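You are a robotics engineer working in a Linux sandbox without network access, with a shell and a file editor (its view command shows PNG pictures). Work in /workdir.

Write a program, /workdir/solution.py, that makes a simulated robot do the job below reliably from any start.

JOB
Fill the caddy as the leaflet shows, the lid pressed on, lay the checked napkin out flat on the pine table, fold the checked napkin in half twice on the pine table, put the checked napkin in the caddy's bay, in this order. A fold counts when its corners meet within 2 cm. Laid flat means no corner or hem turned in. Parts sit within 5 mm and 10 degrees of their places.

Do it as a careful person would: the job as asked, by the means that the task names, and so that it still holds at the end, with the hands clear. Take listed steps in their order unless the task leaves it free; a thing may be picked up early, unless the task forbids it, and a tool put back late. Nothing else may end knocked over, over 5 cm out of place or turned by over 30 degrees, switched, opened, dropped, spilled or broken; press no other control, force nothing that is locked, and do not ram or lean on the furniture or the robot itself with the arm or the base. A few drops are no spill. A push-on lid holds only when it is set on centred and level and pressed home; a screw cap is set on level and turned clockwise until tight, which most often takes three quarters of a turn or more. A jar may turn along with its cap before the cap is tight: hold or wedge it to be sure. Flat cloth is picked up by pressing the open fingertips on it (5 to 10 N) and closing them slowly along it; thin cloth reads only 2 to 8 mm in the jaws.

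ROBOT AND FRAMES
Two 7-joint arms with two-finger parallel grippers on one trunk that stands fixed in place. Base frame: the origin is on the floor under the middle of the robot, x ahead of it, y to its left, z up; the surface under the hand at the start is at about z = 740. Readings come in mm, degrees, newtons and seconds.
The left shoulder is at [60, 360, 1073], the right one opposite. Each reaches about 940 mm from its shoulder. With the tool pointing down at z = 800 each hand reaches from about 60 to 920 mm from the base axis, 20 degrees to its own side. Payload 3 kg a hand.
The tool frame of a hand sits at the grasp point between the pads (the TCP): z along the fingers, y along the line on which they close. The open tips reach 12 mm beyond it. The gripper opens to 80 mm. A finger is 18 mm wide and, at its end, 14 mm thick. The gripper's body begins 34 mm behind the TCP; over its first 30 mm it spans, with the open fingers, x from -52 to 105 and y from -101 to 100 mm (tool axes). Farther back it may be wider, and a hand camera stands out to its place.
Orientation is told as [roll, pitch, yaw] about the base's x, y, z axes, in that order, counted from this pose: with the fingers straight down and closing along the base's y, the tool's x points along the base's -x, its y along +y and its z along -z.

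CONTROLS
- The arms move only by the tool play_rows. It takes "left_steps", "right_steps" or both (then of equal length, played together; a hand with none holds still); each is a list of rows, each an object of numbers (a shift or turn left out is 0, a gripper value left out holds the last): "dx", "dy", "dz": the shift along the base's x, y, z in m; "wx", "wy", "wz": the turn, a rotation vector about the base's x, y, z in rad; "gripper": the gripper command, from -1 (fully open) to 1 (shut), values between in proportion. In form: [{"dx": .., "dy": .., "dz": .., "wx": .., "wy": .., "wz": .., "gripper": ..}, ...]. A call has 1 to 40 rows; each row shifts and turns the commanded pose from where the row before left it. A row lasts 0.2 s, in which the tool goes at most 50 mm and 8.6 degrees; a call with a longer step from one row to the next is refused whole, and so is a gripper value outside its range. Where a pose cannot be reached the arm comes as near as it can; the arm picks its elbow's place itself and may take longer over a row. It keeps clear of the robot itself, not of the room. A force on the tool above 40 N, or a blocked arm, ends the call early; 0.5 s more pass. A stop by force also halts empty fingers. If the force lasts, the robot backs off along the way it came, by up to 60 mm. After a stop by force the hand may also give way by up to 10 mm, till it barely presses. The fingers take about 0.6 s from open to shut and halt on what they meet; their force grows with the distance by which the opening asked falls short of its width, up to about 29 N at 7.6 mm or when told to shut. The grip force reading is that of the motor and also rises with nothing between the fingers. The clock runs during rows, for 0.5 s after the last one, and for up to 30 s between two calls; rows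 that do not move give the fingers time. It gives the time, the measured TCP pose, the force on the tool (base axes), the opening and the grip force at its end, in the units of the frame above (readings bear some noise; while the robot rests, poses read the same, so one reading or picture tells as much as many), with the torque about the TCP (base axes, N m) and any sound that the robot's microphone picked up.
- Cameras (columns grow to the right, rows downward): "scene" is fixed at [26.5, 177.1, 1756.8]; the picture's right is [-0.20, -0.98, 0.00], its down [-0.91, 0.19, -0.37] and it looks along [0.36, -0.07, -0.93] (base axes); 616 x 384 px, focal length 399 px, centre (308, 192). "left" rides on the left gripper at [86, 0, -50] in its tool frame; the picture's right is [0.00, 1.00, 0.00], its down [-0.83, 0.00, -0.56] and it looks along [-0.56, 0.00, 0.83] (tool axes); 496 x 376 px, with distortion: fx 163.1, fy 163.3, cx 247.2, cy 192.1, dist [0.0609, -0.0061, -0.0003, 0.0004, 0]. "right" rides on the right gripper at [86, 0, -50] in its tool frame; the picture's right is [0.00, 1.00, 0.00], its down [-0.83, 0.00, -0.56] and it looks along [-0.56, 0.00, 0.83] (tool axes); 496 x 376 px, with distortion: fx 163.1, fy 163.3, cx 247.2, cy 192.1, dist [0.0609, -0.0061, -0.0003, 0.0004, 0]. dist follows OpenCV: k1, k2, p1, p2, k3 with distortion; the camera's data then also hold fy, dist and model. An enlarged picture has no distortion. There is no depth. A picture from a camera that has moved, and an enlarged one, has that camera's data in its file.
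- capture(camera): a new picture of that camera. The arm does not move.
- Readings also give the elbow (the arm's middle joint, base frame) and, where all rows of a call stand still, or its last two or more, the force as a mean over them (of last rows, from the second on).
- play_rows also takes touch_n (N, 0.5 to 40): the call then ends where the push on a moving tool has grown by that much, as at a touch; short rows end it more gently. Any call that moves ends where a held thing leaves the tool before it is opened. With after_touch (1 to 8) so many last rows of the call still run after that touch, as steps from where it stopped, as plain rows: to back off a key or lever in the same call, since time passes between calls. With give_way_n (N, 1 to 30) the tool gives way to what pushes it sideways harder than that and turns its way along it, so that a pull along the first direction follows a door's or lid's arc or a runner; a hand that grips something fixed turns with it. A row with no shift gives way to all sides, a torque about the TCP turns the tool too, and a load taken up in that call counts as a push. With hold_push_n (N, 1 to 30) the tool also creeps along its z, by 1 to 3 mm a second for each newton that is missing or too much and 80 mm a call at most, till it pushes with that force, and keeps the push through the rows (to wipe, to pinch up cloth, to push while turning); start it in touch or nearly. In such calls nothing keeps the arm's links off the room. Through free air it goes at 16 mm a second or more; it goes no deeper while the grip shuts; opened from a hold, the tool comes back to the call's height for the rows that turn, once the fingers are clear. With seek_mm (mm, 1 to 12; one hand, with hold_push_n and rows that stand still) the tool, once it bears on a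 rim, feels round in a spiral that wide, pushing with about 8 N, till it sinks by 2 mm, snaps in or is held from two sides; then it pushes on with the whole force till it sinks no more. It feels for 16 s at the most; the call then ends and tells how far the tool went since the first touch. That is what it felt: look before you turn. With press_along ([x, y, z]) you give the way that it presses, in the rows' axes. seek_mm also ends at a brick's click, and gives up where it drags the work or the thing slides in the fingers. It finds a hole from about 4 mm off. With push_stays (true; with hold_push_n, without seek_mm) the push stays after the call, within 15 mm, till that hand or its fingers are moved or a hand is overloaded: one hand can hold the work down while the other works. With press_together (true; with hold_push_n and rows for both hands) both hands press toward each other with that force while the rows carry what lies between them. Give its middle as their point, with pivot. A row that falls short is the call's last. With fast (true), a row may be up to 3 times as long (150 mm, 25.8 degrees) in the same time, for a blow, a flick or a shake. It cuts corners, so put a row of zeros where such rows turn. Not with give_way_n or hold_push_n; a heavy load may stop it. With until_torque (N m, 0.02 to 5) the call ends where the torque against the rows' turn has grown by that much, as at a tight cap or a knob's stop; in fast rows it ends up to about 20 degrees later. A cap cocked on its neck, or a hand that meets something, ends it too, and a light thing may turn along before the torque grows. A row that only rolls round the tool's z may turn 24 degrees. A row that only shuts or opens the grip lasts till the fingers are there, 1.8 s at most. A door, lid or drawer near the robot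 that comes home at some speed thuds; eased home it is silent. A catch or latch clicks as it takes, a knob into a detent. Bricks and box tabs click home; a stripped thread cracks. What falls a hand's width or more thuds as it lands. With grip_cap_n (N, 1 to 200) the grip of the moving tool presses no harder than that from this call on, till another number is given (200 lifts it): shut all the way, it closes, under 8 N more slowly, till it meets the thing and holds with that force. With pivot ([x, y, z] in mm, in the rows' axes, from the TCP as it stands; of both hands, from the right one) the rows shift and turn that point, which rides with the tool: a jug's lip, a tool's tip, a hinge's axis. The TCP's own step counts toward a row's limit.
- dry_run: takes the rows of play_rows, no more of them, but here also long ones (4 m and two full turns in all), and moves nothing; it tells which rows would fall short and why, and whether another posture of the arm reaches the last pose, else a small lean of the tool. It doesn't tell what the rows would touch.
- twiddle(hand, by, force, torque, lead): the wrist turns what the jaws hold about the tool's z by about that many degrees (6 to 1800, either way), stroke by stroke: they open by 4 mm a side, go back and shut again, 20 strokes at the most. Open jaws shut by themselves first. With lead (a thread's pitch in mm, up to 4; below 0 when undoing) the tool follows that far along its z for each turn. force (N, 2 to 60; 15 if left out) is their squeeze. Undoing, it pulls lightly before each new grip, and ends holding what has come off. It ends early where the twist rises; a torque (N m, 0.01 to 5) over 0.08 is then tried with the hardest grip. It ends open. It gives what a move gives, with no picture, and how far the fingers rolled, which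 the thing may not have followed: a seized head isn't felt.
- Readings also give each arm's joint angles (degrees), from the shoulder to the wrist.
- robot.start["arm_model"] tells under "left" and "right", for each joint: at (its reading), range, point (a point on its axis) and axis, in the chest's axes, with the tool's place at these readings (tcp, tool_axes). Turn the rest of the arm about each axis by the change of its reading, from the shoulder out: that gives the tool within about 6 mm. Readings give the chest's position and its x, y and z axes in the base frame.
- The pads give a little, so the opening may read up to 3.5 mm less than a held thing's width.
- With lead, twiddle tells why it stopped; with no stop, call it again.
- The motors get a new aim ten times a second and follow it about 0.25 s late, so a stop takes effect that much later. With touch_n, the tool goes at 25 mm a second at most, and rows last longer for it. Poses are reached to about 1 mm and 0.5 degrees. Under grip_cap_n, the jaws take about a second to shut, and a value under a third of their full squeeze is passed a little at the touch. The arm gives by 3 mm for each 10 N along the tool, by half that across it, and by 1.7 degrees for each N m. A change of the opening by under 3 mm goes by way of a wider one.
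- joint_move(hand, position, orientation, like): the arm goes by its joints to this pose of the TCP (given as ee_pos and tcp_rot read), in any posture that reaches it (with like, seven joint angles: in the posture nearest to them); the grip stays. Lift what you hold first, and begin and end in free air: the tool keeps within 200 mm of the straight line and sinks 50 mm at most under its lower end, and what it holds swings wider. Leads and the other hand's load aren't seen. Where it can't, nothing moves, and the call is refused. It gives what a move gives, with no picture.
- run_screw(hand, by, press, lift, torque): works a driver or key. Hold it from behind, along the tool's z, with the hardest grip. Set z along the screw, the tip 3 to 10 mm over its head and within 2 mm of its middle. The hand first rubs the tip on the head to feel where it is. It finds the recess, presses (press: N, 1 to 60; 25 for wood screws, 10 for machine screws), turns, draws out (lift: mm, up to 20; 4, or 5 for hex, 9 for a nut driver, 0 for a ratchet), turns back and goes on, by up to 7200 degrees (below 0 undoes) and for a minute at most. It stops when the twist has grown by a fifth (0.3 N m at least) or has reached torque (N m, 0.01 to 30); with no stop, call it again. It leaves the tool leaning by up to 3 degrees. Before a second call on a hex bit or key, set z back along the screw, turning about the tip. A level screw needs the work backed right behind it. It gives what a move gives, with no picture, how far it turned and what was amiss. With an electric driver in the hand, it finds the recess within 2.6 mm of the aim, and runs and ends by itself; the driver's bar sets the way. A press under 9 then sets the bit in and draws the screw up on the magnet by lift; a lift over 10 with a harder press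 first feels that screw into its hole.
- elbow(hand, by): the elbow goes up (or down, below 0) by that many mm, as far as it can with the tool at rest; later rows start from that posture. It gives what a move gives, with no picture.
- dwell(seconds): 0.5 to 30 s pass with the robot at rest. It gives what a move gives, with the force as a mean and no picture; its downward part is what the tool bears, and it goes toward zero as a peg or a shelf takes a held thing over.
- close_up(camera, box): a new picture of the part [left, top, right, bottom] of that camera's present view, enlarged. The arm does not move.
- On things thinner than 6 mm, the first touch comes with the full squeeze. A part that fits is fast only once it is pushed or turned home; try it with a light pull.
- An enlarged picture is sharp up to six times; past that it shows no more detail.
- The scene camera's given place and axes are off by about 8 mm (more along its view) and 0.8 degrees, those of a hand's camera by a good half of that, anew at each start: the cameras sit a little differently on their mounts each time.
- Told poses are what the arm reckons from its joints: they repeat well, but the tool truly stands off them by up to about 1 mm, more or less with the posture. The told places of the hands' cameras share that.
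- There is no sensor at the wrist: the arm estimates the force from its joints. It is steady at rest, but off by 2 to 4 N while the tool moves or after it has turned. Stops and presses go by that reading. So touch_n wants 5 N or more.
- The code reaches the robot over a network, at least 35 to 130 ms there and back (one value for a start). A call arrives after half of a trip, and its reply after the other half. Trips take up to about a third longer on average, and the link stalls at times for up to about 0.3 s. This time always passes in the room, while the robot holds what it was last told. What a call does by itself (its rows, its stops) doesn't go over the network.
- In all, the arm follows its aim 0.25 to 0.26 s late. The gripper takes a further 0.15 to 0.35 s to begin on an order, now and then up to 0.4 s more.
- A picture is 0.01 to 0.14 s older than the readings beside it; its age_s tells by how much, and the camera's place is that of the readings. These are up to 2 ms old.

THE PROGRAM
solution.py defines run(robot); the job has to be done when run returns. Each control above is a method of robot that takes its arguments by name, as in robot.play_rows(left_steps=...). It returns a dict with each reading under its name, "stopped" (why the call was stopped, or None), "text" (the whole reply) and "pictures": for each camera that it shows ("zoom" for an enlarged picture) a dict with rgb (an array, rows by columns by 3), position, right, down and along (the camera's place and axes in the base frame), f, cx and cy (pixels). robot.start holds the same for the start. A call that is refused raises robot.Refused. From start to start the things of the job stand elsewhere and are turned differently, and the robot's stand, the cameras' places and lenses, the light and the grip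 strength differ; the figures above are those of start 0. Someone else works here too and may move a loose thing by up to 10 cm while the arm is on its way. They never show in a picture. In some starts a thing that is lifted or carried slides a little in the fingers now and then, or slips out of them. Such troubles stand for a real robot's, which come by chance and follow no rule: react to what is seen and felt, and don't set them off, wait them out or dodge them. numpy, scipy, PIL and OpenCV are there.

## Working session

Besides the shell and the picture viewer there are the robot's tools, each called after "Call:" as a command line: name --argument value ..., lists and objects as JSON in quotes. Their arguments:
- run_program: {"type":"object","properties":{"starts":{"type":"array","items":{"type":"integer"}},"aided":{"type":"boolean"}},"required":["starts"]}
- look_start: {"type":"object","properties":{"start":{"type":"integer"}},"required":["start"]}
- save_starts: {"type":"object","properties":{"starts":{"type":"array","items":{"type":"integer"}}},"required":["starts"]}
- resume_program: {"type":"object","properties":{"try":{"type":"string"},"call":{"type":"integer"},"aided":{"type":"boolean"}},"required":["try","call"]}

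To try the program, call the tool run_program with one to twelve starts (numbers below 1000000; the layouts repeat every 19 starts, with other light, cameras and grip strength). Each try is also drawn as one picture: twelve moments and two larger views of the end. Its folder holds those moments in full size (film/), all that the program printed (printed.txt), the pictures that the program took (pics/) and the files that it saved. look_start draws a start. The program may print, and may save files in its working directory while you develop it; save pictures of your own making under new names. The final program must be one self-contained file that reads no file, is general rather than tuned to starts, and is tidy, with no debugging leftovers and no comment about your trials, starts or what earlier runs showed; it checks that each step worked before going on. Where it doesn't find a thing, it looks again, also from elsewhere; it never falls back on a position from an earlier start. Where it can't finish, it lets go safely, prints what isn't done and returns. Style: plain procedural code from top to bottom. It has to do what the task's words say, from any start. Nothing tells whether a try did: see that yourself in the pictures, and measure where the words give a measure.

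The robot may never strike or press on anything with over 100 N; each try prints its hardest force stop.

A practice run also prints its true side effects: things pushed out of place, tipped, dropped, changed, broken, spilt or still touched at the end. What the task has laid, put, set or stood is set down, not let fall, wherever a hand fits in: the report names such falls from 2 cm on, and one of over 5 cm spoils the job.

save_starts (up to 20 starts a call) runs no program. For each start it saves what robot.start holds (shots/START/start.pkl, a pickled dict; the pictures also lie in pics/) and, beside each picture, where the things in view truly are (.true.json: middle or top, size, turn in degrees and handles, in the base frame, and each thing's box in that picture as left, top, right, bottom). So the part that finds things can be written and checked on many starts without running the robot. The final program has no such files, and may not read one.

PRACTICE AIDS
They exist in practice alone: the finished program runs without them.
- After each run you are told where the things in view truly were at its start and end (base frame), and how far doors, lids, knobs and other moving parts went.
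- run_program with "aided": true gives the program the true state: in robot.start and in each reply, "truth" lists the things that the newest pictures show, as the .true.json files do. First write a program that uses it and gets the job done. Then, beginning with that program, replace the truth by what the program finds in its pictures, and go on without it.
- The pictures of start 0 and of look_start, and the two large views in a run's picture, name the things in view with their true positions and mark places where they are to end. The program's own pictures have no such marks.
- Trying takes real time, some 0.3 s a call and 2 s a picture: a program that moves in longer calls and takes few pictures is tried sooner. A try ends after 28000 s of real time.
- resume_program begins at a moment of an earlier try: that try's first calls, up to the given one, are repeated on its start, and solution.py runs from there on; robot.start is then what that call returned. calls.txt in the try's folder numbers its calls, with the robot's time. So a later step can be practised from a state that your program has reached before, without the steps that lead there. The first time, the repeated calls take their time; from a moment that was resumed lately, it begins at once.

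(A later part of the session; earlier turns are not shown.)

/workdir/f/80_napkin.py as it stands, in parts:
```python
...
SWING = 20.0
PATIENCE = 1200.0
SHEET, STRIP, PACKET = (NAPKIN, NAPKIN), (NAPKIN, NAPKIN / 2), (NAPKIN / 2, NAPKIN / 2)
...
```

Call:
run_program --starts '[1012,1013,1014,1015,1016,1017,1018,1019,1020,1021,1022,1023]' --aided false

```text
start 1012: the program ran to its end; ended at 1079 s after 660 calls; force stops 4, the hardest at 40 N; side effects: none; picture: runs/070_start1012/film.png
truly, at the start (base frame, mm): supper caddy middle [586.0, -82.0, 755.0], turned -90.0 degrees; chili shaker middle [466.0, 111.0, 772.0], turned 49.0 degrees; salt shaker middle [445.0, -19.0, 784.0], turned -90.0 degrees; pepper shaker middle [363.0, -53.0, 772.0], turned 53.0 degrees; butter pot middle [364.0, -135.0, 767.0], turned -29.0 degrees; butter pot lid middle [466.0, -292.0, 753.0], turned -117.0 degrees; checked napkin middle [552.0, 244.0, 755.0], its own corners [[589.0, 281.0, 741.0], [639.0, 206.0, 747.0], [578.0, 123.0, 741.0], [431.0, 329.0, 744.0]], 37% lying open; pine table top [745.0, 200.0, 740.0], turned 90.0 degrees; caddy's bay top [586.0, -46.0, 746.0], turned 90.0 degrees; shaker board middle [420.0, -85.0, 746.0], turned -90.0 degrees; caddy leaflet middle [957.0, 148.0, 873.0], turned -109.0 degrees
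truly, at the end (base frame, mm): supper caddy middle [586.0, -82.0, 755.0], turned -90.0 degrees; chili shaker middle [563.0, -193.0, 778.0], turned 19.0 degrees; salt shaker middle [665.0, -193.0, 778.0], turned -110.0 degrees; pepper shaker middle [614.0, -193.0, 778.0], turned 23.0 degrees; butter pot middle [511.0, -193.0, 767.0], turned -18.0 degrees; butter pot lid middle [511.0, -193.0, 795.0], turned -107.0 degrees; checked napkin middle [571.0, -32.0, 751.0], its own corners [[636.0, 57.0, 763.0], [624.0, 45.0, 761.0], [625.0, 45.0, 755.0], [619.0, 58.0, 761.0]], 26% lying open; pine table top [745.0, 200.0, 740.0], turned 90.0 degrees; caddy's bay top [586.0, -46.0, 746.0], turned 90.0 degrees
Not done: the napkin is not seen truly folded and in the bay

start 1013: the program ran to its end; ended at 1126 s after 676 calls; force stops 2, the hardest at 42 N; side effects: none; picture: runs/070_start1013/film.png
truly, at the start (base frame, mm): supper caddy middle [548.0, -150.0, 755.0], turned -93.0 degrees; chili shaker middle [305.0, 29.0, 772.0], turned -173.0 degrees; salt shaker middle [362.0, -202.0, 784.0], turned -150.0 degrees; pepper shaker middle [432.0, -343.0, 772.0], turned 155.0 degrees; butter pot middle [365.0, -359.0, 761.0], turned -88.0 degrees; butter pot lid middle [345.0, -131.0, 765.0], turned -79.0 degrees; checked napkin middle [552.0, 226.0, 757.0], its own corners [[584.0, 255.0, 741.0], [640.0, 205.0, 759.0], [558.0, 131.0, 741.0], [460.0, 323.0, 744.0]], 32% lying open; pine table top [695.0, 150.0, 740.0], turned 90.0 degrees; caddy's bay top [549.0, -114.0, 746.0], turned 87.0 degrees; shaker board middle [353.0, -150.0, 746.0], turned -92.0 degrees
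truly, at the end (base frame, mm): supper caddy middle [548.0, -150.0, 755.0], turned -93.0 degrees; chili shaker middle [519.0, -260.0, 778.0], turned 136.0 degrees; salt shaker middle [620.0, -265.0, 778.0], turned 170.0 degrees; pepper shaker middle [569.0, -262.0, 778.0], turned 164.0 degrees; butter pot middle [467.0, -257.0, 767.0], turned 42.0 degrees; butter pot lid middle [467.0, -257.0, 795.0], turned -110.0 degrees; checked napkin middle [503.0, 153.0, 744.0], its own corners [[576.0, 78.0, 755.0], [588.0, 92.0, 755.0], [584.0, 87.0, 745.0], [575.0, 77.0, 741.0]], 26% lying open; pine table top [695.0, 150.0, 740.0], turned 90.0 degrees; caddy's bay top [549.0, -114.0, 746.0], turned 87.0 degrees
Not done: the napkin is not seen truly folded and in the bay

start 1014: the program ran to its end; ended at 764 s after 488 calls; force stops 6, the hardest at 40 N; side effects: none; picture: runs/070_start1014/film.png
truly, at the start (base frame, mm): supper caddy middle [545.0, -41.0, 755.0], turned -90.0 degrees; chili shaker middle [378.0, 22.0, 784.0], turned -17.0 degrees; salt shaker middle [401.0, -70.0, 784.0], turned -13.0 degrees; pepper shaker middle [398.0, 147.0, 772.0], turned 16.0 degrees; butter pot middle [346.0, -175.0, 773.0], turned 81.0 degrees; butter pot lid middle [430.0, -245.0, 753.0], turned -72.0 degrees; checked napkin middle [533.0, 320.0, 757.0], its own corners [[563.0, 352.0, 741.0], [618.0, 285.0, 741.0], [550.0, 188.0, 741.0], [442.0, 408.0, 741.0]], 32% lying open; pine table top [695.0, 250.0, 740.0], turned 90.0 degrees; caddy's bay top [545.0, -5.0, 746.0], turned 90.0 degrees; shaker board middle [370.0, -35.0, 746.0], turned -90.0 degrees
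truly, at the end (base frame, mm): supper caddy middle [545.0, -40.0, 755.0], turned -90.0 degrees; chili shaker middle [523.0, -151.0, 778.0], turned -47.0 degrees; salt shaker middle [624.0, -152.0, 778.0], turned -32.0 degrees; pepper shaker middle [575.0, -150.0, 778.0], turned 47.0 degrees; butter pot middle [470.0, -151.0, 767.0], turned 100.0 degrees; butter pot lid middle [470.0, -151.0, 795.0], turned -84.0 degrees; checked napkin middle [547.0, -5.0, 749.0], its own corners [[616.0, 80.0, 760.0], [615.0, 75.0, 754.0], [617.0, 78.0, 751.0], [608.0, 58.0, 758.0]], 25% lying open; pine table top [695.0, 250.0, 740.0], turned 90.0 degrees; caddy's bay top [545.0, -4.0, 746.0], turned 90.0 degrees

start 1015: the program ran to its end; ended at 1369 s after 828 calls; force stops 7, the hardest at 43 N; side effects: none; picture: runs/070_start1015/film.png
truly, at the start (base frame, mm): supper caddy middle [545.0, -91.0, 755.0], turned -90.0 degrees; chili shaker middle [323.0, 92.0, 772.0], turned 6.0 degrees; salt shaker middle [316.0, -39.0, 772.0], turned -146.0 degrees; pepper shaker middle [397.0, -79.0, 784.0], turned 127.0 degrees; butter pot middle [403.0, -287.0, 761.0], turned 41.0 degrees; butter pot lid middle [394.0, -216.0, 765.0], turned -94.0 degrees; checked napkin middle [556.0, 272.0, 756.0], its own corners [[591.0, 308.0, 741.0], [641.0, 222.0, 767.0], [581.0, 155.0, 741.0], [453.0, 373.0, 741.0]], 35% lying open; pine table top [695.0, 200.0, 740.0], turned 90.0 degrees; caddy's bay top [545.0, -55.0, 746.0], turned 90.0 degrees; shaker board middle [370.0, -85.0, 746.0], turned -90.0 degrees
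truly, at the end (base frame, mm): supper caddy middle [545.0, -91.0, 755.0], turned -90.0 degrees; chili shaker middle [523.0, -202.0, 778.0], turned -34.0 degrees; salt shaker middle [625.0, -202.0, 778.0], turned -126.0 degrees; pepper shaker middle [573.0, -201.0, 778.0], turned 107.0 degrees; butter pot middle [470.0, -202.0, 767.0], turned 87.0 degrees; butter pot lid middle [470.0, -202.0, 795.0], turned -94.0 degrees; checked napkin middle [543.0, -54.0, 750.0], its own corners [[609.0, 32.0, 758.0], [607.0, 33.0, 756.0], [606.0, 30.0, 759.0], [611.0, 27.0, 747.0]], 25% lying open; pine table top [695.0, 200.0, 740.0], turned 90.0 degrees; caddy's bay top [545.0, -55.0, 746.0], turned 90.0 degrees

start 1016: the program ran to its end; ended at 1147 s after 715 calls; force stops 4, the hardest at 40 N; side effects: none; picture: runs/070_start1016/film.png
truly, at the start (base frame, mm): supper caddy middle [547.0, -180.0, 755.0], turned -89.0 degrees; chili shaker middle [340.0, -301.0, 784.0], turned -38.0 degrees; salt shaker middle [390.0, 19.0, 772.0], turned 2.0 degrees; pepper shaker middle [315.0, -132.0, 772.0], turned -142.0 degrees; butter pot middle [341.0, -221.0, 773.0], turned 77.0 degrees; butter pot lid middle [420.0, -393.0, 753.0], turned 169.0 degrees; checked napkin middle [467.0, 130.0, 755.0], its own corners [[508.0, 154.0, 741.0], [553.0, 84.0, 753.0], [498.0, 14.0, 741.0], [358.0, 227.0, 741.0]], 35% lying open; pine table top [695.0, 100.0, 740.0], turned 90.0 degrees; caddy's bay top [546.0, -144.0, 746.0], turned 91.0 degrees; shaker board middle [370.0, -185.0, 746.0], turned -90.0 degrees; caddy leaflet middle [865.0, 54.0, 873.0], turned -88.0 degrees
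truly, at the end (base frame, mm): supper caddy middle [547.0, -180.0, 755.0], turned -89.0 degrees; chili shaker middle [527.0, -291.0, 778.0], turned -38.0 degrees; salt shaker middle [629.0, -289.0, 778.0], turned -38.0 degrees; pepper shaker middle [577.0, -289.0, 778.0], turned -172.0 degrees; butter pot middle [475.0, -292.0, 767.0], turned 0.0 degrees; butter pot lid middle [475.0, -292.0, 795.0], turned -171.0 degrees; checked napkin middle [486.0, 118.0, 743.0], its own corners [[327.0, 32.0, 745.0], [326.0, 42.0, 746.0], [644.0, 48.0, 741.0], [644.0, 43.0, 741.0]], 49% lying open; pine table top [695.0, 100.0, 740.0], turned 90.0 degrees; caddy's bay top [546.0, -144.0, 746.0], turned 91.0 degrees
Not done: the napkin is not seen truly folded and in the bay

start 1017: the program ran to its end; ended at 1222 s after 761 calls; force stops 18, the hardest at 44 N; side effects: none; picture: runs/070_start1017/film.png
truly, at the start (base frame, mm): supper caddy middle [543.0, -201.0, 755.0], turned -88.0 degrees; chili shaker middle [422.0, 23.0, 772.0], turned -87.0 degrees; salt shaker middle [366.0, 25.0, 756.0], turned -178.0 degrees; pepper shaker middle [311.0, -310.0, 772.0], turned -152.0 degrees; butter pot middle [369.0, -399.0, 761.0], turned 124.0 degrees; butter pot lid middle [340.0, -207.0, 765.0], turned -13.0 degrees; checked napkin middle [534.0, 144.0, 756.0], its own corners [[560.0, 173.0, 740.0], [602.0, 145.0, 759.0], [515.0, 40.0, 741.0], [441.0, 237.0, 741.0]], 33% lying open; pine table top [695.0, 100.0, 740.0], turned 90.0 degrees; caddy's bay top [542.0, -165.0, 746.0], turned 92.0 degrees; caddy leaflet middle [866.0, 28.0, 873.0], turned -110.0 degrees; shaker board middle [370.0, -185.0, 746.0], turned -90.0 degrees
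truly, at the end (base frame, mm): supper caddy middle [543.0, -201.0, 755.0], turned -88.0 degrees; chili shaker middle [524.0, -313.0, 778.0], turned -127.0 degrees; salt shaker middle [626.0, -310.0, 778.0], turned 153.0 degrees; pepper shaker middle [575.0, -311.0, 778.0], turned -143.0 degrees; butter pot middle [471.0, -313.0, 767.0], turned 85.0 degrees; butter pot lid middle [471.0, -313.0, 795.0], turned -33.0 degrees; checked napkin middle [521.0, 149.0, 742.0], its own corners [[664.0, -27.0, 748.0], [390.0, 46.0, 752.0], [380.0, 318.0, 742.0], [695.0, 286.0, 744.0]], 95% lying open; pine table top [695.0, 100.0, 740.0], turned 90.0 degrees; caddy's bay top [542.0, -165.0, 746.0], turned 92.0 degrees
Not done: the napkin does not lie flat

start 1018: the program ran to its end; ended at 685 s after 427 calls; force stops 1, the hardest at 40 N; side effects: none; picture: runs/070_start1018/film.png
truly, at the start (base frame, mm): supper caddy middle [539.0, -142.0, 755.0], turned -91.0 degrees; chili shaker middle [361.0, -102.0, 784.0], turned 6.0 degrees; salt shaker middle [423.0, 100.0, 772.0], turned 8.0 degrees; pepper shaker middle [346.0, 122.0, 772.0], turned -148.0 degrees; butter pot middle [311.0, -161.0, 766.0], turned 103.0 degrees; butter pot lid middle [350.0, -264.0, 762.0], turned -145.0 degrees; checked napkin middle [519.0, 257.0, 758.0], its own corners [[552.0, 281.0, 741.0], [615.0, 217.0, 769.0], [587.0, 200.0, 747.0], [391.0, 348.0, 746.0]], 28% lying open; pine table top [695.0, 200.0, 740.0], turned 90.0 degrees; caddy's bay top [540.0, -106.0, 746.0], turned 89.0 degrees; shaker board middle [369.0, -99.0, 746.0], turned -89.0 degrees
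truly, at the end (base frame, mm): supper caddy middle [539.0, -142.0, 755.0], turned -91.0 degrees; chili shaker middle [514.0, -252.0, 778.0], turned -35.0 degrees; salt shaker middle [617.0, -253.0, 778.0], turned -31.0 degrees; pepper shaker middle [565.0, -252.0, 778.0], turned 162.0 degrees; butter pot middle [461.0, -251.0, 767.0], turned 123.0 degrees; butter pot lid middle [461.0, -251.0, 795.0], turned -145.0 degrees; checked napkin middle [531.0, -99.0, 749.0], its own corners [[592.0, -12.0, 749.0], [589.0, -11.0, 752.0], [585.0, -14.0, 762.0], [596.0, -11.0, 747.0]], 25% lying open; pine table top [695.0, 200.0, 740.0], turned 90.0 degrees; caddy's bay top [540.0, -106.0, 746.0], turned 89.0 degrees

start 1019: the program ran to its end; ended at 716 s after 471 calls; force stops 2, the hardest at 40 N; side effects: none; picture: runs/070_start1019/film.png
truly, at the start (base frame, mm): supper caddy middle [595.0, -41.0, 755.0], turned -89.0 degrees; chili shaker middle [451.0, 182.0, 772.0], turned 135.0 degrees; salt shaker middle [417.0, -239.0, 772.0], turned 16.0 degrees; pepper shaker middle [367.0, 112.0, 772.0], turned -115.0 degrees; butter pot middle [399.0, -27.0, 773.0], turned 13.0 degrees; butter pot lid middle [432.0, -105.0, 765.0], turned 83.0 degrees; checked napkin middle [608.0, 323.0, 755.0], its own corners [[644.0, 354.0, 741.0], [705.0, 295.0, 762.0], [588.0, 259.0, 741.0], [535.0, 434.0, 742.0]], 32% lying open; pine table top [745.0, 250.0, 740.0], turned 90.0 degrees; caddy's bay top [595.0, -5.0, 746.0], turned 91.0 degrees; shaker board middle [424.0, -21.0, 746.0], turned -89.0 degrees
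truly, at the end (base frame, mm): supper caddy middle [595.0, -41.0, 755.0], turned -89.0 degrees; chili shaker middle [574.0, -152.0, 778.0], turned 104.0 degrees; salt shaker middle [676.0, -150.0, 778.0], turned 16.0 degrees; pepper shaker middle [625.0, -152.0, 778.0], turned -155.0 degrees; butter pot middle [522.0, -154.0, 767.0], turned -88.0 degrees; butter pot lid middle [522.0, -154.0, 795.0], turned 72.0 degrees; checked napkin middle [591.0, -7.0, 749.0], its own corners [[655.0, 74.0, 748.0], [661.0, 74.0, 754.0], [653.0, 88.0, 747.0], [659.0, 76.0, 749.0]], 25% lying open; pine table top [745.0, 250.0, 740.0], turned 90.0 degrees; caddy's bay top [595.0, -5.0, 746.0], turned 91.0 degrees

start 1020: the program ran to its end; ended at 1256 s after 868 calls; force stops 7, the hardest at 40 N; side effects: none; picture: runs/070_start1020/film.png
truly, at the start (base frame, mm): supper caddy middle [495.0, 9.0, 755.0], turned -90.0 degrees; chili shaker middle [433.0, 187.0, 772.0], turned 98.0 degrees; salt shaker middle [323.0, 85.0, 784.0], turned -177.0 degrees; pepper shaker middle [363.0, 211.0, 772.0], turned 119.0 degrees; butter pot middle [305.0, -19.0, 773.0], turned -62.0 degrees; butter pot lid middle [277.0, -109.0, 765.0], turned 144.0 degrees; checked napkin middle [402.0, 388.0, 757.0], its own corners [[442.0, 426.0, 741.0], [490.0, 354.0, 761.0], [413.0, 295.0, 741.0], [307.0, 490.0, 741.0]], 33% lying open; pine table top [645.0, 300.0, 740.0], turned 90.0 degrees; caddy's bay top [495.0, 45.0, 746.0], turned 90.0 degrees; shaker board middle [314.0, -15.0, 746.0], turned -92.0 degrees
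truly, at the end (base frame, mm): supper caddy middle [495.0, 9.0, 755.0], turned -90.0 degrees; chili shaker middle [473.0, -102.0, 778.0], turned 48.0 degrees; salt shaker middle [576.0, -102.0, 778.0], turned 153.0 degrees; pepper shaker middle [524.0, -102.0, 778.0], turned 98.0 degrees; butter pot middle [421.0, -102.0, 767.0], turned -62.0 degrees; butter pot lid middle [421.0, -102.0, 795.0], turned 135.0 degrees; checked napkin middle [369.0, 388.0, 749.0], its own corners [[324.0, 176.0, 751.0], [480.0, 433.0, 741.0], [334.0, 511.0, 772.0], [456.0, 345.0, 754.0]], 35% lying open; pine table top [645.0, 300.0, 740.0], turned 90.0 degrees; caddy's bay top [495.0, 45.0, 746.0], turned 90.0 degrees
Not done: the napkin does not lie flat

start 1021: the program ran to its end; ended at 1225 s after 715 calls; force stops 11, the hardest at 40 N; side effects: none; picture: runs/070_start1021/film.png
truly, at the start (base frame, mm): supper caddy middle [595.0, -91.0, 755.0], turned -92.0 degrees; chili shaker middle [389.0, -236.0, 784.0], turned 14.0 degrees; salt shaker middle [413.0, 112.0, 772.0], turned 170.0 degrees; pepper shaker middle [367.0, -296.0, 772.0], turned -76.0 degrees; butter pot middle [407.0, -152.0, 773.0], turned -169.0 degrees; butter pot lid middle [469.0, -301.0, 753.0], turned -154.0 degrees; checked napkin middle [542.0, 312.0, 759.0], its own corners [[576.0, 342.0, 741.0], [618.0, 285.0, 780.0], [543.0, 241.0, 741.0], [453.0, 407.0, 741.0]], 22% lying open; pine table top [745.0, 200.0, 740.0], turned 90.0 degrees; caddy's bay top [596.0, -55.0, 746.0], turned 88.0 degrees; shaker board middle [420.0, -85.0, 746.0], turned -90.0 degrees
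truly, at the end (base frame, mm): supper caddy middle [595.0, -91.0, 755.0], turned -92.0 degrees; chili shaker middle [567.0, -201.0, 778.0], turned 14.0 degrees; salt shaker middle [669.0, -205.0, 778.0], turned 130.0 degrees; pepper shaker middle [617.0, -203.0, 778.0], turned -166.0 degrees; butter pot middle [515.0, -198.0, 767.0], turned -150.0 degrees; butter pot lid middle [515.0, -198.0, 795.0], turned -144.0 degrees; checked napkin middle [593.0, -56.0, 750.0], its own corners [[662.0, 25.0, 750.0], [660.0, 25.0, 753.0], [666.0, 24.0, 755.0], [666.0, 23.0, 751.0]], 25% lying open; pine table top [745.0, 200.0, 740.0], turned 90.0 degrees; caddy's bay top [596.0, -55.0, 746.0], turned 88.0 degrees

start 1022: the program ran to its end; ended at 1239 s after 753 calls; force stops 17, the hardest at 40 N; side effects: none; picture: runs/070_start1022/film.png
truly, at the start (base frame, mm): supper caddy middle [595.0, -71.0, 755.0], turned 178.0 degrees; chili shaker middle [335.0, -74.0, 784.0], turned 99.0 degrees; salt shaker middle [389.0, -326.0, 772.0], turned -140.0 degrees; pepper shaker middle [323.0, -349.0, 772.0], turned -43.0 degrees; butter pot middle [373.0, 68.0, 761.0], turned 71.0 degrees; butter pot lid middle [525.0, -266.0, 753.0], turned -44.0 degrees; checked napkin middle [488.0, 237.0, 755.0], its own corners [[529.0, 264.0, 741.0], [577.0, 213.0, 757.0], [498.0, 108.0, 741.0], [393.0, 334.0, 741.0]], 34% lying open; pine table top [695.0, 150.0, 740.0], turned 90.0 degrees; caddy's bay top [631.0, -72.0, 746.0], turned -2.0 degrees; shaker board middle [370.0, -135.0, 746.0], turned -90.0 degrees
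truly, at the end (base frame, mm): supper caddy middle [595.0, -71.0, 755.0], turned 178.0 degrees; chili shaker middle [484.0, -45.0, 778.0], turned 98.0 degrees; salt shaker middle [481.0, -145.0, 778.0], turned -120.0 degrees; pepper shaker middle [483.0, -95.0, 778.0], turned -23.0 degrees; butter pot middle [487.0, 7.0, 767.0], turned 54.0 degrees; butter pot lid middle [487.0, 7.0, 795.0], turned -63.0 degrees; checked napkin middle [441.0, 276.0, 745.0], its own corners [[380.0, 491.0, 751.0], [572.0, 290.0, 741.0], [410.0, 90.0, 746.0], [517.0, 255.0, 741.0]], 44% lying open; pine table top [695.0, 150.0, 740.0], turned 90.0 degrees; caddy's bay top [631.0, -72.0, 746.0], turned -2.0 degrees
Not done: the napkin does not lie flat

start 1023: the program ran to its end; ended at 910 s after 564 calls; force stops 5, the hardest at 40 N; side effects: none; picture: runs/070_start1023/film.png
truly, at the start (base frame, mm): supper caddy middle [545.0, -191.0, 755.0], turned -90.0 degrees; chili shaker middle [306.0, -211.0, 772.0], turned 152.0 degrees; salt shaker middle [320.0, 28.0, 772.0], turned -42.0 degrees; pepper shaker middle [382.0, 26.0, 772.0], turned 122.0 degrees; butter pot middle [386.0, -259.0, 773.0], turned 13.0 degrees; butter pot lid middle [372.0, -355.0, 765.0], turned -41.0 degrees; checked napkin middle [554.0, 180.0, 757.0], its own corners [[591.0, 217.0, 741.0], [641.0, 147.0, 762.0], [576.0, 68.0, 741.0], [459.0, 285.0, 741.0]], 32% lying open; pine table top [695.0, 100.0, 740.0], turned 90.0 degrees; caddy's bay top [545.0, -155.0, 746.0], turned 90.0 degrees; shaker board middle [362.0, -197.0, 746.0], turned -89.0 degrees; caddy leaflet middle [897.0, 65.0, 873.0], turned -86.0 degrees
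truly, at the end (base frame, mm): supper caddy middle [545.0, -191.0, 755.0], turned -90.0 degrees; chili shaker middle [523.0, -303.0, 778.0], turned 132.0 degrees; salt shaker middle [625.0, -303.0, 778.0], turned -82.0 degrees; pepper shaker middle [574.0, -302.0, 778.0], turned 82.0 degrees; butter pot middle [469.0, -302.0, 767.0], turned -57.0 degrees; butter pot lid middle [469.0, -302.0, 795.0], turned -32.0 degrees; checked napkin middle [503.0, 90.0, 745.0], its own corners [[562.0, 2.0, 756.0], [580.0, 34.0, 741.0], [577.0, 10.0, 744.0], [576.0, 14.0, 745.0]], 26% lying open; pine table top [695.0, 100.0, 740.0], turned 90.0 degrees; caddy's bay top [545.0, -155.0, 746.0], turned 90.0 degrees
Not done: the napkin is not seen truly folded and in the bay
```

```bash
cd /workdir && if [ $(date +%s) -lt $(date -d '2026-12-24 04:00 UTC' +%s 2>/dev/null) ] || [ $(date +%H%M) -lt 0400 ]; then sed -i 's/^PATIENCE = 1200.0/PATIENCE = 4500.0/' f/80_napkin.py && ./mk.sh final; fi; diff /tmp/solution_tried.py solution.py; grep -il 'thud' runs/070_*/calls.txt
```

```text
1878 solution.py
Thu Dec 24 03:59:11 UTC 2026
1174c1174
< PATIENCE = 1200.0
---
> PATIENCE = 4500.0
```

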